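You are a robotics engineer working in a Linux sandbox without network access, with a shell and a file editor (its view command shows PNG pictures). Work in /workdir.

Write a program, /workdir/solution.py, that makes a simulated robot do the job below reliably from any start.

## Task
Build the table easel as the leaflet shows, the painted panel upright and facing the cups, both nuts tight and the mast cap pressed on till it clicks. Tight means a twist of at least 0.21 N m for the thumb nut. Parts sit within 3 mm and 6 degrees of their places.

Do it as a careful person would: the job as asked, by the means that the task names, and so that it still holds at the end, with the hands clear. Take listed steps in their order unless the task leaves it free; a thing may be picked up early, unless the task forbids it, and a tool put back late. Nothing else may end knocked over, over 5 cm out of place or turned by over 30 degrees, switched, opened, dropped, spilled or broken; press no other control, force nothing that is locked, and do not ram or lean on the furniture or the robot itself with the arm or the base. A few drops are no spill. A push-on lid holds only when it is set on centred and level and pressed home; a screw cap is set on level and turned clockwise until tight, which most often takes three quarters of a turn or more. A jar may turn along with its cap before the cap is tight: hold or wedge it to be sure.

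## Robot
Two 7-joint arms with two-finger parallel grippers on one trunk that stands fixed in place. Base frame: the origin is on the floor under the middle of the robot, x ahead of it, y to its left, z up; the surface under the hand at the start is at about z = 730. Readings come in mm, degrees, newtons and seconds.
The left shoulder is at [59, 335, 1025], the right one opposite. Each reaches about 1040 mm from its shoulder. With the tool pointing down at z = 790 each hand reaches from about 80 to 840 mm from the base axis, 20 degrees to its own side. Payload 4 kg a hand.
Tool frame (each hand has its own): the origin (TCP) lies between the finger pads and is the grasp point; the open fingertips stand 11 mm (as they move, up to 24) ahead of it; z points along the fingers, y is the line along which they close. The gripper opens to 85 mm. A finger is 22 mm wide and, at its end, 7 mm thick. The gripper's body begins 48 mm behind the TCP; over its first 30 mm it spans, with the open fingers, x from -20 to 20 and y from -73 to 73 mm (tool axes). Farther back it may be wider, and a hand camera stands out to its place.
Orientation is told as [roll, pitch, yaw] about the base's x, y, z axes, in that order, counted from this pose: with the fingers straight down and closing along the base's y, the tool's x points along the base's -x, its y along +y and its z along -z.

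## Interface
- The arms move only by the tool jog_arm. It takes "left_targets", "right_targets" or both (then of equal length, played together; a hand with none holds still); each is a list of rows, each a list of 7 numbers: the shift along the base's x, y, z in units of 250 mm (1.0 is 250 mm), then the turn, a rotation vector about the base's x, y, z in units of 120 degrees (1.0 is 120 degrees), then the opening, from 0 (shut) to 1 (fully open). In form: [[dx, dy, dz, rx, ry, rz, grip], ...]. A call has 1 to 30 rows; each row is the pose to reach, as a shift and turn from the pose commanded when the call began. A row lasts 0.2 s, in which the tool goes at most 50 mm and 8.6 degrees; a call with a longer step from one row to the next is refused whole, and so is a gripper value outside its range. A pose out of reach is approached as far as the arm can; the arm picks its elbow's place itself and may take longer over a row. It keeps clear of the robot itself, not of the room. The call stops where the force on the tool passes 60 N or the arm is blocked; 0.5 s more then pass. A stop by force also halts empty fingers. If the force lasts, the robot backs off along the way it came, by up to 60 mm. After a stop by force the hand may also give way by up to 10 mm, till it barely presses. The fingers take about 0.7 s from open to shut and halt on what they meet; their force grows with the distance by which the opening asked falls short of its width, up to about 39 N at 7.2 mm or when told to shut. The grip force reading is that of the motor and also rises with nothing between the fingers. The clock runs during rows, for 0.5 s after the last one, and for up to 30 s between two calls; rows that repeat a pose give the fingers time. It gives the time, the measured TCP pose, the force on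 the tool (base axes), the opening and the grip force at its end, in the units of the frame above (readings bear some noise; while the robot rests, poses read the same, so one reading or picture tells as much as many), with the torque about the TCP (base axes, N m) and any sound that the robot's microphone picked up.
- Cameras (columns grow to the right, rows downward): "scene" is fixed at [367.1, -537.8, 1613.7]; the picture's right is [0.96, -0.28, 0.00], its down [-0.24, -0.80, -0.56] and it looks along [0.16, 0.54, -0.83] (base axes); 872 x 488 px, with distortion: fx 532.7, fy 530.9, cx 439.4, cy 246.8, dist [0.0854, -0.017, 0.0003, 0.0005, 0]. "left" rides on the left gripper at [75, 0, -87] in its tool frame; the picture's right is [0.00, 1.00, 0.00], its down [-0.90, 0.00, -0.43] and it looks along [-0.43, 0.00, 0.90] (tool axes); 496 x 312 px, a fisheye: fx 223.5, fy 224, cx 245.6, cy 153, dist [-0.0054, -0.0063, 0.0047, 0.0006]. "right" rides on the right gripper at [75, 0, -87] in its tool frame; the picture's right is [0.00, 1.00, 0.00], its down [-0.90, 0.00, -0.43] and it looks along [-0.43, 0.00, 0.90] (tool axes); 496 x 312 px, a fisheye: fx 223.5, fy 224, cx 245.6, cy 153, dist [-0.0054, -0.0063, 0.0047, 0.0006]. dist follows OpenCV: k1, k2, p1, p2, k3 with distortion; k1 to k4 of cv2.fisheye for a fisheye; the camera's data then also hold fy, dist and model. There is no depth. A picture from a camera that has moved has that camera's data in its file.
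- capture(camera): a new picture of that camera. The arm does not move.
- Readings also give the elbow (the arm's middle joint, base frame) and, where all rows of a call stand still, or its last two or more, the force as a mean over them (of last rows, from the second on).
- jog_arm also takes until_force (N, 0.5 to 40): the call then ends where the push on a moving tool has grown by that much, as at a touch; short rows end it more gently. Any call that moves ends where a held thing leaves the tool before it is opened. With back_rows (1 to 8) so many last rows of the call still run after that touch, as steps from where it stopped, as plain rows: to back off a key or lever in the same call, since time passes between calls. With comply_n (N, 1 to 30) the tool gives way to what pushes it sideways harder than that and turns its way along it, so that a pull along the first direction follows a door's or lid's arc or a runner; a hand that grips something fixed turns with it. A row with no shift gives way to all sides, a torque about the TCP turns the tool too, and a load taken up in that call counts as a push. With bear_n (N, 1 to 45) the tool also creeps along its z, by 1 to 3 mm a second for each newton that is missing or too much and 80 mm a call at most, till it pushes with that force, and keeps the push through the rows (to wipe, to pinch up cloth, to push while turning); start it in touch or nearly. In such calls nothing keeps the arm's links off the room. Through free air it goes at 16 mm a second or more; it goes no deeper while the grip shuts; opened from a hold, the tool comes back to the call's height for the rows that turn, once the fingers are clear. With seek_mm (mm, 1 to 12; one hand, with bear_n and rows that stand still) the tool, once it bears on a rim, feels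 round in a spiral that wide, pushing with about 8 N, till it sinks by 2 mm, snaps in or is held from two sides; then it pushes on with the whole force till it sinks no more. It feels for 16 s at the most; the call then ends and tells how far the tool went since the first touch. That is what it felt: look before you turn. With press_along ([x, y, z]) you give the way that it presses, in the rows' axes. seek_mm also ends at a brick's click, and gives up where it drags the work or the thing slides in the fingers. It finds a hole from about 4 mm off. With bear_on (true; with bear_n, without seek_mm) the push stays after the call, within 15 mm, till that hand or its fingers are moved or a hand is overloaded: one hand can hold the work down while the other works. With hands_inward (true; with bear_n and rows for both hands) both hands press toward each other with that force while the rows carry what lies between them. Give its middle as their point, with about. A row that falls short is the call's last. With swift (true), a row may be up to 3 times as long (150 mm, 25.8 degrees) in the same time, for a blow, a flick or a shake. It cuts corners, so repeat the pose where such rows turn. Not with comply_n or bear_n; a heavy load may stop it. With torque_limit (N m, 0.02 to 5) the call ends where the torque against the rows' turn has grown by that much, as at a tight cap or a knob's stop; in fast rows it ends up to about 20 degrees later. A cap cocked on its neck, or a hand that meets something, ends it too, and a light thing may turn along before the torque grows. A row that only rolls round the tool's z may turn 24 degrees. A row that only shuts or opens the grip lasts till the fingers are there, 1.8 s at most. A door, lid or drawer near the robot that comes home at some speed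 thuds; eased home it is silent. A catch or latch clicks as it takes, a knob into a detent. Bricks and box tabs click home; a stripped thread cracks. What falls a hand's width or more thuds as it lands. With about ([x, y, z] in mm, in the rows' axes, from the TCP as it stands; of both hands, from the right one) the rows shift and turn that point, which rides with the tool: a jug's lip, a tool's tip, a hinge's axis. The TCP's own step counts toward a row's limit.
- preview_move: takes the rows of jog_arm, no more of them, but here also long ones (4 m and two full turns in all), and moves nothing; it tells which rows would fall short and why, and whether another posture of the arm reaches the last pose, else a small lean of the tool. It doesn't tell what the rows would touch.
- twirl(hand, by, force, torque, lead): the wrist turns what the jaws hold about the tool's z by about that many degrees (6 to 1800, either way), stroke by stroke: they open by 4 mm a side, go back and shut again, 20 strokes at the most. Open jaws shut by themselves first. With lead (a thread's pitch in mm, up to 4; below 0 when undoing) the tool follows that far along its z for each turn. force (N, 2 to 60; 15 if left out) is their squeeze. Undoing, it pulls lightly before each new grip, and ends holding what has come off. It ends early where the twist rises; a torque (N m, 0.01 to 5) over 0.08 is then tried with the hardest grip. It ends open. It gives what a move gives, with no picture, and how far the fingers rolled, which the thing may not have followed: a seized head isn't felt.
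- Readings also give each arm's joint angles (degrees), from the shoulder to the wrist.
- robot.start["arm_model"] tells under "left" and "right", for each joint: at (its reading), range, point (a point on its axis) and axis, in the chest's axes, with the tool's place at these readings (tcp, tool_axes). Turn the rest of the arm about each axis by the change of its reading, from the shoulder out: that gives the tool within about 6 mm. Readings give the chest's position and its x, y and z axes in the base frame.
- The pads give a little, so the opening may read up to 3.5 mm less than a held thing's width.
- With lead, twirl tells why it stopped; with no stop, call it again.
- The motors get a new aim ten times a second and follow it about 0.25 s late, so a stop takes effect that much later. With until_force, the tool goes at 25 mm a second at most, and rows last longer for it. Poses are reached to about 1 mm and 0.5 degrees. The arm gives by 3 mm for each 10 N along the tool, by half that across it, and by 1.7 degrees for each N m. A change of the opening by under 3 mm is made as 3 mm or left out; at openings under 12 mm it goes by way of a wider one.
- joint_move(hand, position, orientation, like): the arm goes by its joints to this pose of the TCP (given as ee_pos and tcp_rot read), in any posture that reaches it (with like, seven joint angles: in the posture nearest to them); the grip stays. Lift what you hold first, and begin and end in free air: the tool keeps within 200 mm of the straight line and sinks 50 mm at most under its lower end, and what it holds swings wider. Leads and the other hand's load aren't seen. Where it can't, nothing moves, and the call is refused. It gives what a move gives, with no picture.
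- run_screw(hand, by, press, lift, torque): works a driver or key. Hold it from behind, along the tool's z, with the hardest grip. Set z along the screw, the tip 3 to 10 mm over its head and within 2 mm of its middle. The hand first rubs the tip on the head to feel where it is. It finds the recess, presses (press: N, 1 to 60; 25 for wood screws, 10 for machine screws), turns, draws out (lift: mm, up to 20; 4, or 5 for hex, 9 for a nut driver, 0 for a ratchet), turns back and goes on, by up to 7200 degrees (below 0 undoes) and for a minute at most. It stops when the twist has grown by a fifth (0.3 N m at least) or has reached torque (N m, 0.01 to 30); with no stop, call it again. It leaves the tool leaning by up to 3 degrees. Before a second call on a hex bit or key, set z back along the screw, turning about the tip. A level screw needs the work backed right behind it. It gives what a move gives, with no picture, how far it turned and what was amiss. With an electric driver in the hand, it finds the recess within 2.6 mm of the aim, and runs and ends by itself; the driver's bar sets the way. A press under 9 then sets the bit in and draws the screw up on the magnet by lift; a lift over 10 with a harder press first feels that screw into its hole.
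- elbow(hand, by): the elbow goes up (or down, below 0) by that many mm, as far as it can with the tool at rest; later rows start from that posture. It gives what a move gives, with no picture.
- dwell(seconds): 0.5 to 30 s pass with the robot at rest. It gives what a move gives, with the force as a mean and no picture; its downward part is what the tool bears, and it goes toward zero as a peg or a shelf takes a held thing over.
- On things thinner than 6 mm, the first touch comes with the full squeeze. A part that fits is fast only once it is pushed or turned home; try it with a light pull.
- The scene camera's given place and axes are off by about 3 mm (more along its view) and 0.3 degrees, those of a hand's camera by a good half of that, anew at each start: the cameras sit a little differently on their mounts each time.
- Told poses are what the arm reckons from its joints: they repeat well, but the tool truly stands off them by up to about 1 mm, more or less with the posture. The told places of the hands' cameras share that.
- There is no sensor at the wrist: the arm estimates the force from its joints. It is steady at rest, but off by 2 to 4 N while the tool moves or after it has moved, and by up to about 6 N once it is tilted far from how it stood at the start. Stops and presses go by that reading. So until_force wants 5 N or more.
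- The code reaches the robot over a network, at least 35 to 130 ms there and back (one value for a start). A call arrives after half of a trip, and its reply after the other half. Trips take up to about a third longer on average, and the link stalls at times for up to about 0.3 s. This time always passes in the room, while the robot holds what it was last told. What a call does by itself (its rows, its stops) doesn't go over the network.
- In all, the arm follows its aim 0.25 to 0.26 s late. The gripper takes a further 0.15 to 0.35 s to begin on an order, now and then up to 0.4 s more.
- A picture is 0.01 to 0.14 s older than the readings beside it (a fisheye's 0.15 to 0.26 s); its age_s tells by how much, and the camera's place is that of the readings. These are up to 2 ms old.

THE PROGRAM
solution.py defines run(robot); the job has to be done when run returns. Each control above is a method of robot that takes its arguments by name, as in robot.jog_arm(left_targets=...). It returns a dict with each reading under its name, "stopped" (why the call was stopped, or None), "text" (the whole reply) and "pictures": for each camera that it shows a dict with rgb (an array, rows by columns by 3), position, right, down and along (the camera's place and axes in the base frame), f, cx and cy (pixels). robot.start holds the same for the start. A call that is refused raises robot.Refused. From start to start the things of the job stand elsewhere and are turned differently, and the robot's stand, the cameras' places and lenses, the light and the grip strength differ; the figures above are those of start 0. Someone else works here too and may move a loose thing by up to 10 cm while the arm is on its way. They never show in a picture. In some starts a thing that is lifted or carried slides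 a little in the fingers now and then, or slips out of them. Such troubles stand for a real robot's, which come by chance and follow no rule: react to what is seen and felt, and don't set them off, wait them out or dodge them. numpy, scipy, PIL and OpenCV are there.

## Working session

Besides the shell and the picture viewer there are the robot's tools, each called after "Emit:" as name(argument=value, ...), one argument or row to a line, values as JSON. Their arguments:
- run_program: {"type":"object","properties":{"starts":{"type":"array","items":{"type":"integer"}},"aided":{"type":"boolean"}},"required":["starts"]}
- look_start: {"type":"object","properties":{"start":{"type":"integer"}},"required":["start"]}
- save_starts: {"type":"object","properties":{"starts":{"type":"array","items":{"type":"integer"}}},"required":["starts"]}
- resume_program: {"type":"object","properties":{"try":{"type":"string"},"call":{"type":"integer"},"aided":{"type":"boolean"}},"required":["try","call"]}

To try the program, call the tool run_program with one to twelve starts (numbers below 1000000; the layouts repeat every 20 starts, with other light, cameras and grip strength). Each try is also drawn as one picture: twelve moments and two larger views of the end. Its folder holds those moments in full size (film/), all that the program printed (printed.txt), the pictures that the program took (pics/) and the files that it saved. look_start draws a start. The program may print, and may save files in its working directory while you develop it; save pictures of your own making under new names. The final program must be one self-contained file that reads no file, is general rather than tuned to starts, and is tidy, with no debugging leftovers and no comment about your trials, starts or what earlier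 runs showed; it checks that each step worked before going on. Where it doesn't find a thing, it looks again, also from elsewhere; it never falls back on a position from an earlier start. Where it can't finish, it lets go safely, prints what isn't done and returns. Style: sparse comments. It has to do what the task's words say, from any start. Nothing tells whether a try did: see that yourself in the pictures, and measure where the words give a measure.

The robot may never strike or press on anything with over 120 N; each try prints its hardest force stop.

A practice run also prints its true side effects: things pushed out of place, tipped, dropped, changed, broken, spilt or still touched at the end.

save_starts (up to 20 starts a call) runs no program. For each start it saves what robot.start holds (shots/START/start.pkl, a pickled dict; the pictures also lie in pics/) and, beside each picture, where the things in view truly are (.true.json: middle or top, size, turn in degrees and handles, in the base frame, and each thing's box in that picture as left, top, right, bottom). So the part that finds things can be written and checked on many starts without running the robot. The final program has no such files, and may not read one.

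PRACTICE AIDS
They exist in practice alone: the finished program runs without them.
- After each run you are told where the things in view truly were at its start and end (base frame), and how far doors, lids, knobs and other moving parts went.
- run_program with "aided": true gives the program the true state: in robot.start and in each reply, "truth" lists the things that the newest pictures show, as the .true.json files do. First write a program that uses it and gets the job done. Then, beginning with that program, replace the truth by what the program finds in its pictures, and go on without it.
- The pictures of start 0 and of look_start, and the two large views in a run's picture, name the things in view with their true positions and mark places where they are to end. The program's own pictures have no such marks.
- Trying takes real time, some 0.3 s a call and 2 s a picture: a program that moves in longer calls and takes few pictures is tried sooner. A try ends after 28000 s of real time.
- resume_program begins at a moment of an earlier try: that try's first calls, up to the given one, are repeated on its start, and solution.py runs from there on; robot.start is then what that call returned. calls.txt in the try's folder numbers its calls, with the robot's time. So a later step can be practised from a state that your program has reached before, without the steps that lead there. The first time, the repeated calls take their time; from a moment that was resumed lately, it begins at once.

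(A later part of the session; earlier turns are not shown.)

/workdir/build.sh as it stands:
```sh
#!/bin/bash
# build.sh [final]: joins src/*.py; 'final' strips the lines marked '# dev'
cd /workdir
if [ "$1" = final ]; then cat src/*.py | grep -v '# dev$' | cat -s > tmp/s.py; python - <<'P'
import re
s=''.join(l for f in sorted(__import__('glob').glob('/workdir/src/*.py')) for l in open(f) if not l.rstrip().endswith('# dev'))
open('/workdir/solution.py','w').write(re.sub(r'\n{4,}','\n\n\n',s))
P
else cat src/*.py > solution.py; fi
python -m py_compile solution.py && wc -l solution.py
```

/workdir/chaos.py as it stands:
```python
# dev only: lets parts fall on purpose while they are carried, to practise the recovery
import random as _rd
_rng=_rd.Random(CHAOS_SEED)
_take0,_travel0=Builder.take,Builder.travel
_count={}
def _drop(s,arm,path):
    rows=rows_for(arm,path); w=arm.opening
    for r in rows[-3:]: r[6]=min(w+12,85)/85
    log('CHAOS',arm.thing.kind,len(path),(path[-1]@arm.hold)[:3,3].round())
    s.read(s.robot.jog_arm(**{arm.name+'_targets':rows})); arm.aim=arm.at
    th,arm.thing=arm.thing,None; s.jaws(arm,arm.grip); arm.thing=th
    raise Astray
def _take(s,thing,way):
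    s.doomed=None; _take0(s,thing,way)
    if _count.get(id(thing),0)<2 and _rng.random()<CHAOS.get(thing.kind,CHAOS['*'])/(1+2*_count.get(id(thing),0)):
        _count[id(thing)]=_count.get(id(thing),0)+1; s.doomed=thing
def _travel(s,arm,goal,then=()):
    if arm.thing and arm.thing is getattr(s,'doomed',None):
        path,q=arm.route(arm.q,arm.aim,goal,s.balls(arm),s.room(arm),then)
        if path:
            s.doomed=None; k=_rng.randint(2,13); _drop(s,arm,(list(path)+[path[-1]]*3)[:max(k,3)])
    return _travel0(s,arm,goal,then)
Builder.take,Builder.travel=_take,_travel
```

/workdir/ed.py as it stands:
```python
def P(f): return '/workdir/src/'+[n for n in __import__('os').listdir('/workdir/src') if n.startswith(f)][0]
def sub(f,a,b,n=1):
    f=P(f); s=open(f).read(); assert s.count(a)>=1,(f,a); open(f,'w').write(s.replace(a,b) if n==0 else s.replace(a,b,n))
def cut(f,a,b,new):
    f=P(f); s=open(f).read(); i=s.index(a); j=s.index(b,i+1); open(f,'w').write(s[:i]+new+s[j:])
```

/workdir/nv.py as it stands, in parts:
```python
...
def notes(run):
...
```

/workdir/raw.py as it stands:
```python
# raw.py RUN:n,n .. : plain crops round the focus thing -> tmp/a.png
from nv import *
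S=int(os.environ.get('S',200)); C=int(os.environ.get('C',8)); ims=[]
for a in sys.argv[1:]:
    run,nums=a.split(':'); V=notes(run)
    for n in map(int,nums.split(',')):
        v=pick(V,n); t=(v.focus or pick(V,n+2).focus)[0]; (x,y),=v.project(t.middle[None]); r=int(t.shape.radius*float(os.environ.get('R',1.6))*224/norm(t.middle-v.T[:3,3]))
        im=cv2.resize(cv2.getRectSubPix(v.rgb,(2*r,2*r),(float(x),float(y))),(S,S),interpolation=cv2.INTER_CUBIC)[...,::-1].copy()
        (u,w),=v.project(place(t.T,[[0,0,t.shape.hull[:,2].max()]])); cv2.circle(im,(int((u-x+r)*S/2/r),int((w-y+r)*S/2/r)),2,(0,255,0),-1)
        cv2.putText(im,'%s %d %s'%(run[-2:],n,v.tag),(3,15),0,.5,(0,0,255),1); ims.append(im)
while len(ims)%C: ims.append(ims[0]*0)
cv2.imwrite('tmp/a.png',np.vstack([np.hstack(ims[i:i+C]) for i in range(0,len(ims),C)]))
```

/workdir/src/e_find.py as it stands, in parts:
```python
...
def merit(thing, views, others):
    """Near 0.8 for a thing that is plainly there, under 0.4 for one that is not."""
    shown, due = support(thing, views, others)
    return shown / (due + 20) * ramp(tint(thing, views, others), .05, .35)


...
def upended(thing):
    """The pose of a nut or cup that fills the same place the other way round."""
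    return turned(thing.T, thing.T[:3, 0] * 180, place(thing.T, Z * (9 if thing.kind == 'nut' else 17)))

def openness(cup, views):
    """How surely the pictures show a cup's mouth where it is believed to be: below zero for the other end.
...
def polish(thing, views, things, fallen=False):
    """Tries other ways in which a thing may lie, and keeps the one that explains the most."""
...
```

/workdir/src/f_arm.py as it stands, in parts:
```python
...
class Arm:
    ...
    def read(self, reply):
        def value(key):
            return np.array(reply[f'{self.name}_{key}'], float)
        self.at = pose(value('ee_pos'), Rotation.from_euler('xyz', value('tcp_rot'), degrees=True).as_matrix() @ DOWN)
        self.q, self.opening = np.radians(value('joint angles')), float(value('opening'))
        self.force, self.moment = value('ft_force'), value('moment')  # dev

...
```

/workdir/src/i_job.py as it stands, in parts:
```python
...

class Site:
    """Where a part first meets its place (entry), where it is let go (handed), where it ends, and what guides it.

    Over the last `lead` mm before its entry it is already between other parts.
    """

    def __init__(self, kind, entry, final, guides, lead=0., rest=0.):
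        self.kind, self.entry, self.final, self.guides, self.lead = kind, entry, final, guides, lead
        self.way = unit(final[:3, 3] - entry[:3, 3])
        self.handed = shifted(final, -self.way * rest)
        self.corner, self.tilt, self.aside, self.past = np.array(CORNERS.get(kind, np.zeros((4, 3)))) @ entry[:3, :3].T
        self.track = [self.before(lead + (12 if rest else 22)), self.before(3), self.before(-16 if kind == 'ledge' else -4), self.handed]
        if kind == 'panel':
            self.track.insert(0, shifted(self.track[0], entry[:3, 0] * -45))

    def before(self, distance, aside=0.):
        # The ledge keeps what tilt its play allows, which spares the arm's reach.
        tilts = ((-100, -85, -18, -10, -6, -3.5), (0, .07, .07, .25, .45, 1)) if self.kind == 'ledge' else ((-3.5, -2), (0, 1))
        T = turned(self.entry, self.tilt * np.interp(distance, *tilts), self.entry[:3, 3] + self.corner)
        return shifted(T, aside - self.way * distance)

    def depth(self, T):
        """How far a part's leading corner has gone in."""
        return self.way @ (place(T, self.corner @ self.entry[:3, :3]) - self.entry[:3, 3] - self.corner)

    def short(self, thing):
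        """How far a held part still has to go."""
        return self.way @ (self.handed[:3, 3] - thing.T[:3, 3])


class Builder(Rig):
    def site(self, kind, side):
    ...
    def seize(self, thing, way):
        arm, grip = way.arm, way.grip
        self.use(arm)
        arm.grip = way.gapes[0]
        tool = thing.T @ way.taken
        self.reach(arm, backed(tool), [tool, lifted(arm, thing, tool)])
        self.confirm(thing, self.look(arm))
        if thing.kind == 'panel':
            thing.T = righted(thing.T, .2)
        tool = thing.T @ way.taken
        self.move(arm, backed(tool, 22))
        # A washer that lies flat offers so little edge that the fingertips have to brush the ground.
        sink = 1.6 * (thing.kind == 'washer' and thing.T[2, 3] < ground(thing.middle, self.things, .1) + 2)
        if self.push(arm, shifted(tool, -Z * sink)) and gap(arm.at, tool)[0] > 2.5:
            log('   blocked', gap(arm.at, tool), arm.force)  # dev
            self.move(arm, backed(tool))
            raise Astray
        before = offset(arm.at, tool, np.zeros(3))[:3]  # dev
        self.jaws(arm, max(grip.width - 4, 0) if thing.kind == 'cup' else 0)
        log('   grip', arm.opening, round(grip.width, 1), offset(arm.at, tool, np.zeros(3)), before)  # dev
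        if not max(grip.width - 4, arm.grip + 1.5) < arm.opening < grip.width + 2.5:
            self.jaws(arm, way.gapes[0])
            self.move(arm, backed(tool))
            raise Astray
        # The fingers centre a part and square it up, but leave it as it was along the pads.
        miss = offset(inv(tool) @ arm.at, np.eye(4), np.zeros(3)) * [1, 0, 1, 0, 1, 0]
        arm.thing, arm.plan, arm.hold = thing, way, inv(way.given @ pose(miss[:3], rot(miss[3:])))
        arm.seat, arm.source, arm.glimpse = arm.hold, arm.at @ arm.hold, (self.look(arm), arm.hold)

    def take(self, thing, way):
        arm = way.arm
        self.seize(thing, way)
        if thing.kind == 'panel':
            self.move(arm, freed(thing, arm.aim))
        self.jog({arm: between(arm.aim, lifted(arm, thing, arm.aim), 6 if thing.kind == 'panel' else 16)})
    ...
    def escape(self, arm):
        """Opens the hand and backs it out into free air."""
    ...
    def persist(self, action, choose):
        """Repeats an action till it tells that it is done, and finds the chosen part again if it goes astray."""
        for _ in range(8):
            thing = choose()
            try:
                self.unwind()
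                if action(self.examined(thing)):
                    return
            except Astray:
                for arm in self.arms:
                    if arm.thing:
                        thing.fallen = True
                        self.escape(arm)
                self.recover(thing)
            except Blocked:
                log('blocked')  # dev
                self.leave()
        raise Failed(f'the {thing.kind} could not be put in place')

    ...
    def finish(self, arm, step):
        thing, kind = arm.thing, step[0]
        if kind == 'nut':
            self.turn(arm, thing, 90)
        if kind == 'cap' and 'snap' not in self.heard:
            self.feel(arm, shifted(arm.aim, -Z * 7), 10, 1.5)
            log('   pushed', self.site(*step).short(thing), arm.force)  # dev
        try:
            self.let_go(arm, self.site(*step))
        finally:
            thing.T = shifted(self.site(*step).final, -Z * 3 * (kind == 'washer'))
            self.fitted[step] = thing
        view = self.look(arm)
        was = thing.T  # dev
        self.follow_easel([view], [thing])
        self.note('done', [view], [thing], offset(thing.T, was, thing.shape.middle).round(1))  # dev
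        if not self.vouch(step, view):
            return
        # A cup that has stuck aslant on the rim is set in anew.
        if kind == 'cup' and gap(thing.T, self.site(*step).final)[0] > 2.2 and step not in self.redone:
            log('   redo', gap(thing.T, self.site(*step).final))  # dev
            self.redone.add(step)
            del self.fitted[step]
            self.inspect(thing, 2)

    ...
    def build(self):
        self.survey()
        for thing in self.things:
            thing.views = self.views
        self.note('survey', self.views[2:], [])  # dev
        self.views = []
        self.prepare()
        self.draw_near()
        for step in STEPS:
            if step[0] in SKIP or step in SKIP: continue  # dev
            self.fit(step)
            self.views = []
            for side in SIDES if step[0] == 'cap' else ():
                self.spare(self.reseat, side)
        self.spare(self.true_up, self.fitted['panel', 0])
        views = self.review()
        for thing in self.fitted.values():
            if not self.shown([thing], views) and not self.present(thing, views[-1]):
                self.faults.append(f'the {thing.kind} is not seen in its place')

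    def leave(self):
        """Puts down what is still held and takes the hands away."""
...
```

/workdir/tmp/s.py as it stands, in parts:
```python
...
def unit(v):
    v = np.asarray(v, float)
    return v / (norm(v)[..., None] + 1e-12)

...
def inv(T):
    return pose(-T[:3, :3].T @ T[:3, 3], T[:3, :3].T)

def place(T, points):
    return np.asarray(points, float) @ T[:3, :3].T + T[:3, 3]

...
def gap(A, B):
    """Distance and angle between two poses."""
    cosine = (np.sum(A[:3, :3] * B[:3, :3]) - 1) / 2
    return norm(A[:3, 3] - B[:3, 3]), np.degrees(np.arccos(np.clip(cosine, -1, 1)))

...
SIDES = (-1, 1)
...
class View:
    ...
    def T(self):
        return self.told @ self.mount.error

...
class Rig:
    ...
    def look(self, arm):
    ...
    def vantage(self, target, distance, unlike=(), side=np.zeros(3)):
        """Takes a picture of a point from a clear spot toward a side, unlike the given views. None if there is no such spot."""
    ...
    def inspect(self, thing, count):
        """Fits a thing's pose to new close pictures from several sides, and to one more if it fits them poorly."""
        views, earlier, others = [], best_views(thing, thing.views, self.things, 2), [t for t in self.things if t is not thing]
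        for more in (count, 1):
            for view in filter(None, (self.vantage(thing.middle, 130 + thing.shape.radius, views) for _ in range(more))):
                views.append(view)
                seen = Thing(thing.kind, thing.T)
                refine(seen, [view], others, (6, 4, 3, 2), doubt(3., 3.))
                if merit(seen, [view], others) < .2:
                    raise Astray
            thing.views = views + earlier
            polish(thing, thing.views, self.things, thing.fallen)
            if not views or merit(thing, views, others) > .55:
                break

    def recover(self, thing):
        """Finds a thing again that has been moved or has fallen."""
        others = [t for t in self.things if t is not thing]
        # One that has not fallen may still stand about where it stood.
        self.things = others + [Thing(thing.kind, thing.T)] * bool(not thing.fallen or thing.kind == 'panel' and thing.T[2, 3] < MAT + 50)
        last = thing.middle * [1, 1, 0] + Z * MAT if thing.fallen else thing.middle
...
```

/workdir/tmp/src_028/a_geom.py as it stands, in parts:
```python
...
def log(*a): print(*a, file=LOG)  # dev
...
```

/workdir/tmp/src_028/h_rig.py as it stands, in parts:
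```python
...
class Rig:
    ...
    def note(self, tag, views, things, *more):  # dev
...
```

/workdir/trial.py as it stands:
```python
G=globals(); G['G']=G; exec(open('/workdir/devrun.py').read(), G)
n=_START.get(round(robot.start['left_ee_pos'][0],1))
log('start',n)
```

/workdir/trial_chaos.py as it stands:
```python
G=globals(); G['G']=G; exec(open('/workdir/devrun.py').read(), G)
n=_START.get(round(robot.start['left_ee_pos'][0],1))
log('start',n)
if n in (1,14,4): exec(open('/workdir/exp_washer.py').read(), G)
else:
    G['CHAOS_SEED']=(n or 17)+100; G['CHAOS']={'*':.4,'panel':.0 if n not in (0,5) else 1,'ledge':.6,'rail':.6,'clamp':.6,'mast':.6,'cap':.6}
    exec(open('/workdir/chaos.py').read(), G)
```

```bash
cd /workdir && python - <<'E'
from ed import *
sub('h',"""            if not views or merit(thing, views, others) > .55:
                break
""","""            if not views or merit(thing, views, others) > .55:
                break
        for end in sorted(np.outer(SIDES, thing.T[:3, 2]), key=lambda axis: axis @ (X - 2 * Z)) if thing.kind == 'cup' else ():
            if openness(thing, views) < .6:
                views += filter(None, [self.vantage(thing.middle + end * 10, 160, side=unit(end + Z * .5))])
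                polish(thing, views or earlier, self.things, thing.fallen)
                self.note('inspect', views, [thing], 'open %.2f' % openness(thing, views))  # dev
""")
sub('i',"""        arm.seat, arm.source, arm.glimpse = arm.hold, arm.at @ arm.hold, (self.look(arm), arm.hold)
""","""        arm.seat, arm.source, arm.glimpse = arm.hold, arm.at @ arm.hold, (self.look(arm), arm.hold)
        if thing.kind == 'cup': log('   open %.2f' % openness(thing, self.views[-2:]))  # dev
        if thing.kind == 'cup' and openness(thing, self.views[-2:]) < -.4:
            self.escape(arm)
            thing.T = upended(thing)
            raise Reversed
""")
sub('i','''class Site:''','''class Reversed(Exception):
    """A cup turns out to lie the other way round."""

class Site:''')
sub('i',"""            except Blocked:
                log('blocked')  # dev
""","""            except (Blocked, Reversed):
                log('blocked')  # dev
""")
cut('i',"        # A cup that has stuck aslant on the rim is set in anew.","            log('   redo'","""        # A cup that has stuck aslant on the rim, or stands on its head, is set in anew.
        if kind == 'cup': log('   open %.2f' % openness(thing, [view]))  # dev
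        if kind == 'cup' and step not in self.redone and (gap(thing.T, self.site(*step).final)[0] > 2.2 or openness(thing, [view]) < 0):
""")
sub('i',"""                self.faults.append(f'the {thing.kind} is not seen in its place')
""","""                self.faults.append(f'the {thing.kind} is not seen in its place')
            if thing.kind == 'cup': log('   open %.2f' % openness(thing, views))  # dev
""")
E
./build.sh; sed -n 1,201p src/g_plan.py
```

```text
2722 solution.py


# ---------------------------------------------------------------- grips and plans

# For each kind: the closing axes with the widths across them, the spots to grip, and how far the tips go past a spot.
HOLDS = {
    'upright': ([(Y, 20), (X, 20)], [(0, 0, 80), (0, 0, 105), (0, 0, 128)], (0, 4, 8)),
    'mast': ([(Y, 22), (X, 14)], [(0, 0, 32), (0, 0, 42)], (-3, -1, 2, 5)),
    'peg': ([(X, 15.2)], [(0, 0, -9), (0, 0, -12)], (2.5, 4, 6)),
    'ledge': ([(X, 50)], [(-7, y, 10) for y in (0, -11, 11, -23, 23)], (-2, 1, 7)),
    'rail': ([(X, 26), (Z, 22)], [(0, y, 11) for y in (0, -25, 25, -45, 45)], (2, 8)),
    'washer': ([(X, 22)], [(0, 0, 2)], (1.5, 3.5, 5)),
    'nut': ([(X, 26.7)], [(0, 0, 8.5), (0, 0, 11)], (1, 3, 6)),
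    'cap': ([(X, 21)], [(0, 0, 7), (0, 0, 10)], (1, 3, 5)),
    'cup': ([(X, 38)], [(0, 0, 18), (0, 0, 25)], (4, 8)),
    'panel': ([(X, 4)], [(0, y, z) for y in (-46, -36, 36, 46) for z in (138, 120)], (8,)),
    'clamp': ([(Y, 40), (X, 52)], [(-12, 0, 6), (-18, 0, 6)], (-1, 2, 5)),
}
PAD = grid((-9.5, 10), (-36, -1), 1.5, 0.).reshape(-1, 3)[:, [0, 2, 1]]


class Grip:
    def __init__(self, shape, width, spot, depth, R, inside):
        self.width, self.spot = width, np.array(spot, float)
        self.T = pose(self.spot + R[:, 2] * (depth - tip(width)), R)
        pads = [place(self.T, PAD + Z * tip(width) + Y * s * (width / 2 - .15)) for s in SIDES]
        contact, balls = pads[0][inside(pads[0]) & inside(pads[1])], hand_balls(width + 3)
        self.cost = np.inf
        if len(contact) >= 5 and (shape.bulk.distance(place(self.T, balls[:, :3])) > balls[:, 3:]).all():
            firm = norm(contact - contact.mean(0)).mean()
            self.cost = 40 / firm + norm(cross(contact.mean(0) - shape.middle, R[:, 1])) / 8


def approaches(kind, axis, step):
    """The tool's axes all around a closing axis."""
    return [rot(axis * a) @ swing(Y, axis) @ rot(Z * flip) for flip in (180, 0)[kind in ROUND:] for a in np.arange(0, 360, step)]


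@functools.lru_cache(None)
def grips(kind):
    shape, step = SHAPES[kind], {'rail': 15, 'clamp': 15, 'panel': 15, 'ledge': 3.75}.get(kind, 7.5)
    found = [Grip(shape, width, spot, depth, R, shape.holds)
             for (axis, width), spot, depth in itertools.product(*HOLDS[kind]) for R in approaches(kind, axis, step)]
    return [grip for grip in found if grip.cost < 40]


def pinches(thing, slack=.8):
    """Poorer grips across a part or any block of it, also off the pads' middle, as low as the ground or a step in it allows."""
    shape, up, found = thing.shape, thing.T[2, :3], []
    blocks = np.r_[np.stack([shape.solids.T[:, :3, 3], shape.solids.half], 1), [[shape.middle, np.ptp(shape.hull, axis=0) / 2]]]
    axes = (unit(cross(up + X * 1e-4, Z)), Z) if thing.kind in ROUND else (X, Y, Z)
    for (centre, half), axis in itertools.product(blocks[np.unique(blocks.round(), True, axis=0)[1]], axes):
        along, width, slope = np.eye(3)[np.argmax(half * (axis < .99))], 2 * norm(half * axis), abs(axis @ up)
        spots = centre + np.outer(ticks(half @ along, 30), along) if width < 70 and slope < .6 else []
        for spot, aside, R in itertools.product(spots, (-8, -4, 0, 4, 8), approaches(thing.kind, axis, 7.5 if thing.kind in ROUND else 15)):
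            spot, sink = spot + R[:, 0] * aside, -R[:, 2] @ up
            height = spot @ up - (shape.hull @ up).min() - 10.5 * abs(R[:, 0] @ up) - (width / 2 + 7) * slope - .3
            for depth in {min((height - step) / sink, 6) for step in (0, 4, 8, 12, 26)} if sink > .2 else ():
                if depth > -12:
                    found.append(Grip(shape, width, spot, depth, R, lambda p: shape.bulk.distance(p).min(1) < slack))
                    found[-1].cost += abs(aside) / 2 + 70 * abs(R[:, 0] @ up) * (thing.kind == 'washer')
    return [grip for grip in found if grip.cost < 40]


def twins(kind):
    """The turns that leave a part as it was."""
    if kind in ROUND:
        turns = [rot(Z * a) for a in range(0, 360, 15)]
    else:
        turns = [rot(Z * a) for a in ((0, 180) if kind in ('upright', 'mast', 'rail') else (0,))]
    return np.array([pose(R=R) for R in turns])


def strain(arm, tools):
    """How ill the tool poses suit the arm."""
    lean = np.degrees(np.arccos(np.clip(-tools[..., 2, 2], -1, 1)))
    stretch, outward = arm.stretch(tools), unit((tools[..., :3, 3] - arm.shoulder) * [1, 1, 0])
    cost = (lean / 22) ** 2 + 14 * ramp(stretch, 650, REACH) ** 3 + 1.5 * np.sum(tools[..., :3, 0] * outward, -1)
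    cost += 8 * ramp(-np.sum(tools[..., :3, 2] * outward, -1), .4, .9) + 3 * ramp(-tools[..., 1, 3] * arm.side, -100, 250)
    return np.where((stretch < REACH) & (stretch > 270) & (lean < 100) & (tools[..., 1, 3] * arm.side > -260), cost, np.inf)


def gape(room, grip, tool, extras=(14, 9)):
    """An opening with which the empty hand can come to this pose or leave it, or None."""
    if room.admits(hand_balls(grip.width), [tool], .6):
        for extra in extras:
            width = min(85, max(grip.width + extra, 12))
            if room.admits(hand_balls(width), [backed(tool, d) for d in (0, 7, 15, 25, 40, STANDOFF)], [.6, 1, 1.5, 2, 3, 4]):
                return width


class Plan:
    """Which hand takes a thing how, and how it turns it on the way. Poses are the part's unless they are named tool."""

    def __init__(self, arm, grip, taken, given, gapes):
        self.arm, self.grip, self.taken, self.given, self.gapes = arm, grip, taken, given, gapes


def righted(T, share=1.):
    """A leaning panel's pose, turned toward the upright in its slot."""
    return turned(T, rotvec(swing(T[:3, 2], Z)) * share, place(T, Z * 10))


def freed(thing, tool):
    """Where the hand starts to lift a thing. A leaning panel would jam in its feet."""
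    return righted(thing.T) @ inv(thing.T) @ tool if thing.kind == 'panel' else tool


def lifted(arm, thing, tool):
    return arm.within_reach(shifted(freed(thing, tool), Z * (45 if thing.kind == 'panel' else 30)), REACH)


def withdrawn(arm, tool):
    return arm.within_reach(backed(tool), REACH, 262)


def plan(arms, room, thing, track, tries=40, options=None):
    """A way to take a thing and to bring it along a track of poses, or None."""
    options, same = options or grips(thing.kind), twins(thing.kind)
    tools = same[None] @ np.array([g.T for g in options])[:, None]
    takes, gives, track = thing.T @ tools, track[-1] @ tools, np.array(track)
    start = track[0] @ tools
    ranked = []
    for n, arm in enumerate(arms):
        take = strain(arm, takes) + np.array([g.cost for g in options])[:, None]
        give = np.mean([strain(arm, T @ tools) for T in track], 0) + taste(thing.kind, tools)
        for k in np.flatnonzero(np.isfinite(take.min(1) + give.min(1))):
            cost = take[k][:, None] + give[k] - 1.2 * np.einsum('ia,ja->ij', takes[k, :, :3, 0], gives[k, :, :3, 0])
            i, j = np.nonzero(np.isfinite(cost))
            ranked.append(np.column_stack([cost[i, j], np.full((len(i), 2), (n, k)), i, j]))
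    ranked = np.vstack([np.zeros((0, 5))] + ranked)
    whole = Room([thing], room.groups)
    own = Room([thing])

    @functools.lru_cache(None)
    def can_take(k, i):
        width = gape(room, options[k], takes[k, i])
        if width and own.admits(hand_balls(width), [backed(takes[k, i], d) for d in (10, 25, STANDOFF)]):
            rising = [shifted(freed(thing, takes[k, i]), Z * d) for d in (8, 18, 30)]
            if room.admits(hand_balls(options[k].width), rising, 6 if thing.kind == 'panel' else 1):
                return width

    @functools.lru_cache(None)
    def can_give(k, j):
        width = gape(room, options[k], gives[k, j])
        way = chain(track, 12)
        if width and room.admits(hand_balls(options[k].width), np.array([track[0]] + way) @ tools[k, j], 1):
            return width

    @functools.lru_cache(None)
    def reached(n, k, i):
        arm, tool = arms[n], takes[k, i]
        return arm.route(arm.q, arm.aim, backed(tool), hand_balls(can_take(k, i)), whole, [tool, lifted(arm, thing, tool)])[1]

    failures = {}
    for n, k, i, j in ranked[np.argsort(ranked[:, 0]), 1:].astype(int).tolist():
        if not (can_take(k, i) and can_give(k, j)):
            continue
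        ends = [(n, end, *np.round(T[:3, [0, 2]] * 2).ravel()) for end, T in enumerate((takes[k, i], gives[k, j]))]
        if max(failures.get(end, 0) for end in ends) > 2:
            continue
        arm, grip, q = arms[n], options[k], reached(n, k, i)
        if q is not None:
            balls = np.vstack([hand_balls(grip.width), load_balls(thing, inv(tools[k, i]))])
            then = [*track[1:] @ tools[k, j], withdrawn(arm, gives[k, j])]
            if arm.route(q, lifted(arm, thing, takes[k, i]), start[k, j], balls, room, then)[0]:
                return Plan(arm, grip, tools[k, i], tools[k, j], (can_take(k, i), can_give(k, j)))
        end = ends[reached(n, k, i) is not None]
        failures[end] = failures.get(end, 0) + 1
        tries -= 1
        if not tries:
            break


def plan_slide(arms, room, thing, slides, options, tries=40):
    """A way to pinch a thing and the tool's poses along one of the slides, or None."""
    same, whole = twins(thing.kind), Room([thing], room.groups)
    tools = same[None] @ np.reshape([g.T for g in options], (-1, 1, 4, 4))
    costs = np.array([strain(arm, thing.T @ tools) for arm in arms]) + np.array([g.cost for g in options])[:, None]
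    for n, k, i in np.argwhere(costs < np.inf)[np.argsort(costs[costs < np.inf])]:
        arm, grip, tool = arms[n], options[k], thing.T @ tools[k, i]
        width = gape(room, grip, tool, (9, 6))
        if width and whole.admits(hand_balls(width), [backed(tool, d) for d in (10, 25, STANDOFF)]):
            for path in ([shifted(tool, shift) for shift in slide] for slide in slides):
                if room.admits(hand_balls(grip.width), chain(path, 10)) and gape(room, grip, path[-1], (9,)):
                    if arm.route(arm.q, arm.aim, backed(tool), hand_balls(width), whole, [tool, *path])[0]:
                        return Plan(arm, grip, tools[k, i], tools[k, i], (width, max(grip.width + 9, 12))), path
                    tries -= 1
                    break
        if not tries:
            break


def taste(kind, tools):
    """What speaks against a way of holding a part while it goes in, apart from the arm's strain."""
    cost = np.zeros(tools.shape[:2])
    if kind in ('upright', 'mast'):
        cost += 10 * ramp(tools[..., 2, 0], -.2, .2)
    if kind in ('nut', 'cap'):
        cost += 25 * (1 + tools[..., 2, 2])
    return cost
```

```bash
cd /workdir && python - <<'E'
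from nv import *
for n in range(80,92):
    V=[v for v in notes('028_start%d'%n) if v.tag=='review'][-2:]
    print(n,[round(openness(t,V),2) for t in V[-1].things if t.kind=='cup'],end=' ')
E
cat > exp_cup.py <<'E'
SKIP=('upright','peg','ledge','rail','washer','nut','mast','panel','clamp','cap')
_ex0=Builder.examined; _op0=openness; _st={'flip':MODE>0,'blind':False}
def _ex(s,t):
    _ex0(s,t)
    if _st['flip'] and t.kind=='cup' and abs(t.T[2,2])<.3 and (MODE==1 or place(inv(s.base.T),t.middle)[0]<=40):
        _st['flip']=False; _st['blind']=MODE==2; t.T=upended(t); log('FLIPPED')
    return t
Builder.examined=_ex
def openness(c,v): return 1. if _st['blind'] else _op0(c,v)
_fin0=Builder.finish
def _fin(s,a,step):
    _st['blind']=False; return _fin0(s,a,step)
Builder.finish=_fin
E
head -3 trial_chaos.py > trial.py; cat >> trial.py <<'E'
G['MODE']={2:1,9:2,16:2,10:1}.get(n,0); exec(open('/workdir/exp_cup.py').read(), G)
E
```

```text
80 [2.0, 2.0] 81 [2.0, 1.93] 82 [2.0, -2.0] 83 [2.0, 1.89] 84 [2.0, 1.64] 85 [2.0, 2.0] 86 [2.0, 1.78] 87 [2.0, 1.88] 88 [2.0, 1.78] 89 [2.0, -1.88] 90 [2.0, 1.75] 91 [2.0, 1.97] 
```

Emit:
run_program(
  starts=[2,9,10,16,82,89],
  aided=true,
)

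```text
start 2: the program ran to its end; ended at 266 s after 171 calls; force stops 0; side effects: none; picture: runs/029_start2/film.png
truly, at the start (base frame, mm): easel upright middle [552.0, 340.0, 752.0], turned -90.0 degrees; thick washer middle [415.0, -35.0, 752.0], turned -90.0 degrees; white water cup middle [443.0, -240.0, 759.0], turned -175.0 degrees; easel upright middle [552.0, 396.0, 752.0], turned -90.0 degrees; thick washer middle [415.0, -85.0, 752.0], turned -90.0 degrees; white water cup middle [745.0, 255.0, 749.0], turned -94.0 degrees; dark peg middle [503.0, -25.0, 750.0], turned -90.0 degrees; dark peg middle [503.0, -77.0, 750.0], turned -90.0 degrees; dark peg middle [487.0, -129.0, 750.0], turned -90.0 degrees; grooved ledge middle [425.0, 155.0, 757.0], turned -90.0 degrees; easel cross rail middle [466.0, 600.0, 746.0], turned 0.0 degrees; short mast middle [462.0, 527.0, 749.0], turned -90.0 degrees; painted panel middle [648.0, -145.0, 817.0], turned -90.0 degrees; panel clamp middle [558.0, 497.0, 753.0], turned -38.0 degrees; thumb nut middle [547.0, -150.0, 749.0], turned 75.0 degrees; thumb nut middle [384.0, -209.0, 749.0], turned 111.0 degrees
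truly, at the end (base frame, mm): easel upright middle [552.0, 340.0, 752.0], turned -90.0 degrees; thick washer middle [415.0, -35.0, 752.0], turned -90.0 degrees; white water cup middle [530.0, 119.0, 777.0], turned -160.0 degrees; easel upright middle [552.0, 396.0, 752.0], turned -90.0 degrees; thick washer middle [415.0, -85.0, 752.0], turned -90.0 degrees; white water cup middle [530.0, 190.0, 777.0], turned -41.0 degrees; dark peg middle [503.0, -25.0, 750.0], turned -90.0 degrees; dark peg middle [503.0, -77.0, 750.0], turned -90.0 degrees; dark peg middle [487.0, -129.0, 750.0], turned -90.0 degrees; grooved ledge middle [425.0, 155.0, 757.0], turned -90.0 degrees; painted panel middle [648.0, -145.0, 817.0], turned -90.0 degrees; panel clamp middle [558.0, 497.0, 753.0], turned -38.0 degrees; thumb nut middle [547.0, -150.0, 749.0], turned 75.0 degrees; thumb nut middle [384.0, -209.0, 749.0], turned 111.0 degrees
Not done: crash; still to fit: upright, peg, ledge, rail, washer, nut, mast, panel, clamp, cap

start 9: the program ran to its end; ended at 378 s after 222 calls; force stops 0; side effects: none; picture: runs/029_start9/film.png
truly, at the start (base frame, mm): easel upright middle [602.0, 340.0, 752.0], turned -90.0 degrees; thick washer middle [465.0, -35.0, 752.0], turned -90.0 degrees; white water cup middle [619.0, -315.0, 749.0], turned -5.0 degrees; easel upright middle [602.0, 396.0, 752.0], turned -90.0 degrees; thick washer middle [465.0, -85.0, 752.0], turned -90.0 degrees; white water cup middle [780.0, 41.0, 752.0], turned -86.0 degrees; dark peg middle [553.0, -25.0, 750.0], turned -90.0 degrees; dark peg middle [553.0, -77.0, 750.0], turned -90.0 degrees; dark peg middle [537.0, -129.0, 750.0], turned -90.0 degrees; grooved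 ledge middle [475.0, 155.0, 757.0], turned -90.0 degrees; easel cross rail middle [590.0, 460.0, 753.0], turned 0.0 degrees; short mast middle [512.0, 527.0, 749.0], turned -90.0 degrees; painted panel middle [698.0, -145.0, 817.0], turned -90.0 degrees; panel clamp middle [602.0, 583.0, 747.0], turned -24.0 degrees; thumb nut middle [541.0, -269.0, 749.0], turned 71.0 degrees; thumb nut middle [506.0, -189.0, 749.0], turned -64.0 degrees
truly, at the end (base frame, mm): easel upright middle [602.0, 340.0, 752.0], turned -90.0 degrees; thick washer middle [465.0, -35.0, 752.0], turned -90.0 degrees; white water cup middle [580.0, 190.0, 777.0], turned 102.0 degrees; easel upright middle [602.0, 396.0, 752.0], turned -90.0 degrees; thick washer middle [465.0, -85.0, 752.0], turned -90.0 degrees; white water cup middle [580.0, 118.0, 777.0], turned 63.0 degrees; dark peg middle [553.0, -25.0, 750.0], turned -90.0 degrees; dark peg middle [553.0, -77.0, 750.0], turned -90.0 degrees; dark peg middle [537.0, -129.0, 750.0], turned -90.0 degrees; grooved ledge middle [475.0, 155.0, 757.0], turned -90.0 degrees; easel cross rail middle [590.0, 460.0, 753.0], turned 0.0 degrees; short mast middle [512.0, 527.0, 749.0], turned -90.0 degrees; painted panel middle [698.0, -145.0, 817.0], turned -90.0 degrees; panel clamp middle [602.0, 583.0, 747.0], turned -23.0 degrees; thumb nut middle [541.0, -269.0, 749.0], turned 71.0 degrees; thumb nut middle [506.0, -189.0, 749.0], turned -64.0 degrees
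Not done: crash; still to fit: upright, peg, ledge, rail, washer, nut, mast, panel, clamp, cap

start 10: the program ran to its end; ended at 180 s after 101 calls; force stops 0; side effects: none; picture: runs/029_start10/film.png
truly, at the start (base frame, mm): easel upright middle [452.0, 340.0, 752.0], turned -90.0 degrees; thick washer middle [315.0, -35.0, 752.0], turned -90.0 degrees; white water cup middle [479.0, -314.0, 749.0], turned -2.0 degrees; easel upright middle [452.0, 396.0, 752.0], turned -90.0 degrees; thick washer middle [315.0, -85.0, 752.0], turned -90.0 degrees; white water cup middle [625.0, -173.0, 752.0], turned 134.0 degrees; dark peg middle [403.0, -25.0, 750.0], turned -90.0 degrees; dark peg middle [403.0, -77.0, 750.0], turned -90.0 degrees; dark peg middle [387.0, -129.0, 750.0], turned -90.0 degrees; grooved ledge middle [294.0, 279.0, 757.0], turned -88.0 degrees; easel cross rail middle [440.0, 460.0, 753.0], turned 0.0 degrees; short mast middle [362.0, 527.0, 749.0], turned -90.0 degrees; painted panel middle [549.0, -145.0, 817.0], turned -90.0 degrees; panel clamp middle [449.0, 601.0, 744.0], turned -85.0 degrees; thumb nut middle [392.0, -273.0, 749.0], turned 102.0 degrees; thumb nut middle [462.0, -199.0, 749.0], turned -74.0 degrees
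truly, at the end (base frame, mm): easel upright middle [452.0, 340.0, 752.0], turned -90.0 degrees; thick washer middle [315.0, -35.0, 752.0], turned -90.0 degrees; white water cup middle [430.0, 191.0, 777.0], turned -138.0 degrees; easel upright middle [452.0, 396.0, 752.0], turned -90.0 degrees; thick washer middle [315.0, -85.0, 752.0], turned -90.0 degrees; white water cup middle [430.0, 119.0, 777.0], turned 167.0 degrees; dark peg middle [403.0, -25.0, 750.0], turned -90.0 degrees; dark peg middle [403.0, -77.0, 750.0], turned -90.0 degrees; dark peg middle [387.0, -129.0, 750.0], turned -90.0 degrees; grooved ledge middle [294.0, 279.0, 757.0], turned -88.0 degrees; easel cross rail middle [440.0, 460.0, 753.0], turned 0.0 degrees; short mast middle [362.0, 527.0, 749.0], turned -90.0 degrees; painted panel middle [548.0, -145.0, 817.0], turned -90.0 degrees; panel clamp middle [449.0, 601.0, 744.0], turned -85.0 degrees; thumb nut middle [392.0, -273.0, 749.0], turned 102.0 degrees; thumb nut middle [462.0, -199.0, 749.0], turned -74.0 degrees
Not done: crash; still to fit: upright, peg, ledge, rail, washer, nut, mast, panel, clamp, cap

start 16: the program ran to its end; ended at 281 s after 181 calls; force stops 0; side effects: none; picture: runs/029_start16/film.png
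truly, at the start (base frame, mm): easel upright middle [652.0, 290.0, 752.0], turned -90.0 degrees; thick washer middle [515.0, -85.0, 752.0], turned -90.0 degrees; white water cup middle [569.0, -315.0, 759.0], turned 161.0 degrees; easel upright middle [652.0, 346.0, 752.0], turned -90.0 degrees; thick washer middle [515.0, -135.0, 752.0], turned -90.0 degrees; white water cup middle [845.0, -66.0, 749.0], turned -87.0 degrees; dark peg middle [603.0, -75.0, 750.0], turned -90.0 degrees; dark peg middle [603.0, -127.0, 750.0], turned -90.0 degrees; dark peg middle [587.0, -179.0, 750.0], turned -90.0 degrees; grooved ledge middle [498.0, 121.0, 757.0], turned -70.0 degrees; easel cross rail middle [640.0, 410.0, 753.0], turned 0.0 degrees; short mast middle [562.0, 477.0, 749.0], turned -90.0 degrees; painted panel middle [749.0, -195.0, 817.0], turned -90.0 degrees; panel clamp middle [686.0, 491.0, 753.0], turned 83.0 degrees; thumb nut middle [500.0, -179.0, 749.0], turned 31.0 degrees; thumb nut middle [659.0, -238.0, 749.0], turned 131.0 degrees
truly, at the end (base frame, mm): easel upright middle [652.0, 290.0, 752.0], turned -90.0 degrees; thick washer middle [515.0, -85.0, 752.0], turned -90.0 degrees; white water cup middle [613.0, 68.0, 777.0], turned 178.0 degrees; easel upright middle [652.0, 346.0, 752.0], turned -90.0 degrees; thick washer middle [515.0, -135.0, 752.0], turned -90.0 degrees; white water cup middle [612.0, 140.0, 777.0], turned -173.0 degrees; dark peg middle [603.0, -75.0, 750.0], turned -90.0 degrees; dark peg middle [603.0, -127.0, 750.0], turned -90.0 degrees; dark peg middle [587.0, -179.0, 750.0], turned -90.0 degrees; grooved ledge middle [498.0, 121.0, 757.0], turned -70.0 degrees; easel cross rail middle [640.0, 410.0, 753.0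], turned 0.0 degrees; short mast middle [562.0, 477.0, 749.0], turned -90.0 degrees; painted panel middle [748.0, -195.0, 817.0], turned -90.0 degrees; panel clamp middle [686.0, 491.0, 753.0], turned 83.0 degrees; thumb nut middle [500.0, -179.0, 749.0], turned 31.0 degrees; thumb nut middle [659.0, -238.0, 749.0], turned 131.0 degrees
Not done: crash; still to fit: upright, peg, ledge, rail, washer, nut, mast, panel, clamp, cap

start 82: the program ran to its end; ended at 325 s after 170 calls; force stops 0; side effects: none; picture: runs/029_start82/film.png
truly, at the start (base frame, mm): easel upright middle [552.0, 340.0, 752.0], turned -90.0 degrees; thick washer middle [415.0, -35.0, 752.0], turned -90.0 degrees; white water cup middle [443.0, -240.0, 759.0], turned -175.0 degrees; easel upright middle [552.0, 396.0, 752.0], turned -90.0 degrees; thick washer middle [415.0, -85.0, 752.0], turned -90.0 degrees; white water cup middle [745.0, 255.0, 749.0], turned -94.0 degrees; dark peg middle [503.0, -25.0, 750.0], turned -90.0 degrees; dark peg middle [503.0, -77.0, 750.0], turned -90.0 degrees; dark peg middle [487.0, -129.0, 750.0], turned -90.0 degrees; grooved ledge middle [425.0, 155.0, 757.0], turned -90.0 degrees; easel cross rail middle [466.0, 600.0, 746.0], turned 0.0 degrees; short mast middle [462.0, 527.0, 749.0], turned -90.0 degrees; painted panel middle [648.0, -145.0, 817.0], turned -90.0 degrees; panel clamp middle [557.0, 497.0, 753.0], turned -38.0 degrees; thumb nut middle [547.0, -150.0, 749.0], turned 75.0 degrees; thumb nut middle [384.0, -209.0, 749.0], turned 111.0 degrees
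truly, at the end (base frame, mm): easel upright middle [552.0, 340.0, 752.0], turned -90.0 degrees; thick washer middle [415.0, -35.0, 752.0], turned -90.0 degrees; white water cup middle [530.0, 119.0, 777.0], turned -160.0 degrees; easel upright middle [552.0, 396.0, 752.0], turned -90.0 degrees; thick washer middle [415.0, -85.0, 752.0], turned -90.0 degrees; white water cup middle [530.0, 191.0, 777.0], turned 61.0 degrees; dark peg middle [503.0, -25.0, 750.0], turned -90.0 degrees; dark peg middle [503.0, -77.0, 750.0], turned -90.0 degrees; dark peg middle [487.0, -129.0, 750.0], turned -90.0 degrees; grooved ledge middle [425.0, 155.0, 757.0], turned -90.0 degrees; easel cross rail middle [466.0, 600.0, 746.0], turned 0.0 degrees; short mast middle [462.0, 527.0, 749.0], turned -90.0 degrees; painted panel middle [648.0, -145.0, 817.0], turned -90.0 degrees; panel clamp middle [557.0, 497.0, 753.0], turned -38.0 degrees; thumb nut middle [547.0, -150.0, 749.0], turned 75.0 degrees; thumb nut middle [384.0, -209.0, 749.0], turned 111.0 degrees
Not done: crash; still to fit: upright, peg, ledge, rail, washer, nut, mast, panel, clamp, cap

start 89: the program ran to its end; ended at 191 s after 113 calls; force stops 0; side effects: none; picture: runs/029_start89/film.png
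truly, at the start (base frame, mm): easel upright middle [602.0, 340.0, 752.0], turned -90.0 degrees; thick washer middle [465.0, -35.0, 752.0], turned -90.0 degrees; white water cup middle [619.0, -315.0, 749.0], turned -5.0 degrees; easel upright middle [602.0, 396.0, 752.0], turned -90.0 degrees; thick washer middle [465.0, -85.0, 752.0], turned -90.0 degrees; white water cup middle [780.0, 41.0, 752.0], turned -86.0 degrees; dark peg middle [553.0, -25.0, 750.0], turned -90.0 degrees; dark peg middle [553.0, -77.0, 750.0], turned -90.0 degrees; dark peg middle [537.0, -129.0, 750.0], turned -90.0 degrees; grooved ledge middle [475.0, 155.0, 757.0], turned -90.0 degrees; easel cross rail middle [590.0, 460.0, 753.0], turned 0.0 degrees; short mast middle [512.0, 527.0, 749.0], turned -90.0 degrees; painted panel middle [698.0, -145.0, 817.0], turned -90.0 degrees; panel clamp middle [602.0, 583.0, 747.0], turned -24.0 degrees; thumb nut middle [541.0, -269.0, 749.0], turned 71.0 degrees; thumb nut middle [506.0, -189.0, 749.0], turned -64.0 degrees
truly, at the end (base frame, mm): easel upright middle [602.0, 340.0, 752.0], turned -90.0 degrees; thick washer middle [465.0, -35.0, 752.0], turned -90.0 degrees; white water cup middle [580.0, 190.0, 777.0], turned 103.0 degrees; easel upright middle [602.0, 396.0, 752.0], turned -90.0 degrees; thick washer middle [465.0, -85.0, 752.0], turned -90.0 degrees; white water cup middle [580.0, 118.0, 777.0], turned -20.0 degrees; dark peg middle [553.0, -25.0, 750.0], turned -90.0 degrees; dark peg middle [553.0, -77.0, 750.0], turned -90.0 degrees; dark peg middle [537.0, -129.0, 750.0], turned -90.0 degrees; grooved ledge middle [475.0, 155.0, 757.0], turned -90.0 degrees; easel cross rail middle [590.0, 460.0, 753.0],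 turned 0.0 degrees; short mast middle [512.0, 527.0, 749.0], turned -90.0 degrees; painted panel middle [698.0, -145.0, 817.0], turned -90.0 degrees; panel clamp middle [602.0, 583.0, 747.0], turned -24.0 degrees; thumb nut middle [541.0, -269.0, 749.0], turned 71.0 degrees; thumb nut middle [506.0, -189.0, 749.0], turned -64.0 degrees
Not done: crash; still to fit: upright, peg, ledge, rail, washer, nut, mast, panel, clamp, cap
```

```bash
cd /workdir && for n in 2 9 10 16 82 89; do echo "## $n"; grep -E "open|FLIP|restage|blocked|redo|done|gone|recover|Error|not there|stage" runs/029_start$n/log.txt | sed -E 's/ e\[[^]]*\]//; s/^(restage cup [a-z]*).*/\1/; s/ \[[-0-9. ]*\]$//; s/ cup//; s/ +/ /g' | tr '\n' '|'; echo; done
```

```text
## 2
59 inspect #[12, 13, 14] m0.34 t90/90 open 0.47|64 inspect #[12, 13, 14, 15] m0.70 t90/90 open 0.84|FLIPPED|restage left| open 0.00|81 stage #[18] m0.72 t0/180| open 2.00|121 done #[25] m0.82 t0/0| open 1.00|restage right|131 not there #[26] m0.28 t161/180|135 recover #[27, 28] m0.46 t180/180|restage right| open 2.00|171 stage #[33] m0.33 t90/94|181 inspect #[34, 35] m0.71 t90/90 open 0.27|188 inspect #[34, 35, 36] m0.41 t90/90 open 1.03|restage right| open 0.00|222 stage #[39] m0.44 t0/1| open 1.78|261 done #[45] m0.78 t0/0| open 1.00|KeyError: ('panel', 0)|KeyError: ('panel', 0)|
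## 9
53 inspect #[12, 13, 14] m0.46 t112/70 open 0.11|60 inspect #[12, 13, 14, 15] m0.56 t112/70 open 0.11|restage right| open 1.65|82 stage #[18] m0.25 t0/177|restage right| open 2.00|114 stage #[22] m0.32 t90/105|147 inspect #[23, 24, 25] m0.60 t90/90 open 1.01|FLIPPED| open 1.00|191 done #[30] m0.18 t0/180| open -1.00| redo (0.7202259169828819, 0.28056871080328644)| open 0.17|250 stage #[38] m0.68 t91/93|270 recover #[39, 40] m0.63 t90/90|281 inspect #[41, 42, 43] m0.48 t90/90 open 0.75| open 0.00|311 done #[48] m0.19 t0/0| open 0.00|342 inspect #[50, 51, 52] m0.52 t90/90 open 1.00| open 0.29|373 done #[57] m0.60 t0/0| open 0.25|KeyError: ('panel', 0)|KeyError: ('panel', 0)|
## 10
 open 1.76|102 done #[18] m0.83 t0/0| open 0.75|114 inspect #[19, 20, 21] m0.65 t90/90 open 0.99|FLIPPED|124 not there #[22] m0.25 t90/90|128 recover #[23, 24] m0.46 t90/90|146 inspect #[25, 26, 27] m0.64 t90/90 open 0.82| open 2.00|175 done #[32] m0.79 t0/0| open 1.00|KeyError: ('panel', 0)|KeyError: ('panel', 0)|
## 16
restage right| open -0.38|76 stage #[16] m0.34 t90/90|86 inspect #[17, 18] m0.51 t90/90 open 0.83|FLIPPED| open 1.00|128 done #[26] m0.21 t0/180| open -1.00| redo (0.9871028624634901, 0.11878061598952405)| open 2.00|188 stage #[33] m0.39 t90/91|207 recover #[34, 35] m0.72 t90/90| open 1.78|232 done #[41] m0.75 t0/0| open 1.00|248 inspect #[42, 43, 44] m0.58 t90/90 open 0.76| open 2.00|277 done #[49] m0.80 t0/0| open 1.00|KeyError: ('panel', 0)|KeyError: ('panel', 0)|
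## 82
189 inspect #[24, 25, 26] m0.37 t90/90 open 0.50|195 inspect #[24, 25, 26, 27] m0.62 t90/90 open 0.62|restage left| open 0.68|222 stage #[30] m0.43 t89/90|245 inspect #[31, 32] m0.61 t90/90 open 1.00| open 2.00|291 done #[38] m0.82 t0/0| open 1.00| open 2.00|321 done #[43] m0.83 t0/0| open 1.00|KeyError: ('panel', 0)|KeyError: ('panel', 0)|
## 89
55 inspect #[12, 13, 14] m0.57 t68/70 open -0.14|62 inspect #[12, 13, 14, 15] m0.52 t68/70 open -0.15|restage right| open -0.19|84 stage #[18] m0.55 t90/92|94 inspect #[19, 20] m0.49 t90/90 open 1.10| open 1.66|124 done #[25] m0.77 t0/0| open 0.67|144 inspect #[26, 27, 28] m0.45 t90/90 open 1.38| open 0.30|179 done #[33] m0.68 t0/0| open 0.26|KeyError: ('panel', 0)|KeyError: ('panel', 0)|
```

```bash
cd /workdir && sed -n 1,24p runs/029_start82/log.txt | cut -c1-200; python raw.py 029_start9:12,13,14,15,16,18,19,20,36,44,48,53,57 029_start89:14,15,16,18,29,33 029_start2:16,18,37 029_start16:14,16
```

```text
start None
mat 0.86 [540. 150. 736.]
base 0.85 [575.57 154.37 754.96]
leaflet 0.76 [846.57 156.37 858.24]
panel (0.79, 0.57, 648, -145, 817, 3, True)
ledge (0.83, 0.99, 425, 154, 756, 0, True)
upright (0.78, 0.88, 551, 395, 751, 90, True) (0.81, 0.84, 552, 339, 751, 90, True)
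rail (0.7, 0.62, 465, 600, 745, 33, True)
mast (0.73, 0.77, 461, 526, 748, 89, True)
clamp (0.77, 0.91, 557, 496, 753, 0, True)
peg (0.7, 0.61, 503, -77, 749, 90, True) (0.67, 0.58, 503, -25, 749, 89, True) (0.69, 0.53, 487, -129, 749, 89, True)
cap (0.72, 0.92, 661, 557, 752, 0, True)
nut (0.79, 0.9, 547, -150, 748, 0, True) (0.37, 0.66, 384, -209, 749, 0, False) (0.37, 0.59, 384, -209, 749, 1, False)
washer (0.73, 0.53, 415, -35, 751, 0, True) (0.7, 0.5, 415, -85, 751, 0, True)
cup (0.67, 0.91, 443, -240, 758, 0, True) (0.43, 0.59, 466, 227, 782, 92, False) (0.37, 0.59, 465, 197, 801, 92, False) (0.69, 0.72, 745, 255, 747, 85, True)
block (0.62, 0.69, 571, 527, 747, 0, True) (0.29, 0.5, 513, 50, 772, 0, False) (0.23, 0.51, 513, 258, 772, 0, False)
   travel left 37 38.9s [-31.  18.  -9.  76.   3.  87. 142.] [-32.  18. -10.  76.   3.  87. 142.] every row is in reach
   travel right 3 1.4s [ -9.  50. -37.  70.  27.  49. 153.] [ -9.  50. -37.  70.  27.  49. 153.] every row is in reach
   travel right 11 3.1s [-43.  20. -28.  75.   9.  87. 136.] [-43.  20. -28.  75.   9.  88. 136.] every row is in reach
   travel left 10 2.8s [ -1.  45. -15.  75.   1.  44. 112.] [ -1.  45. -14.  75.   0.  44. 112.] every row is in reach
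   travel left 7 2.4s [-32.  51. -20.  63.  -2.  57. 142.] [-31.  51. -19.  62.  -2.  57. 142.] every row is in reach
nut (0.38, 0.66, 384, -209, 749, 0, False) (0.37, 0.59, 384, -209, 749, 1, False)
   travel left 8 8.7s [-35.  18. -15.  76.   5.  87. 140.] [-36.  18. -16.  76.   5.  87. 140.] every row is in reach
   travel right 7 2.2s [-20.  27. -29. 105.  16.  52. 104.] [-20.  27. -29. 105.  16.  52. 104.] every row is in reach
```

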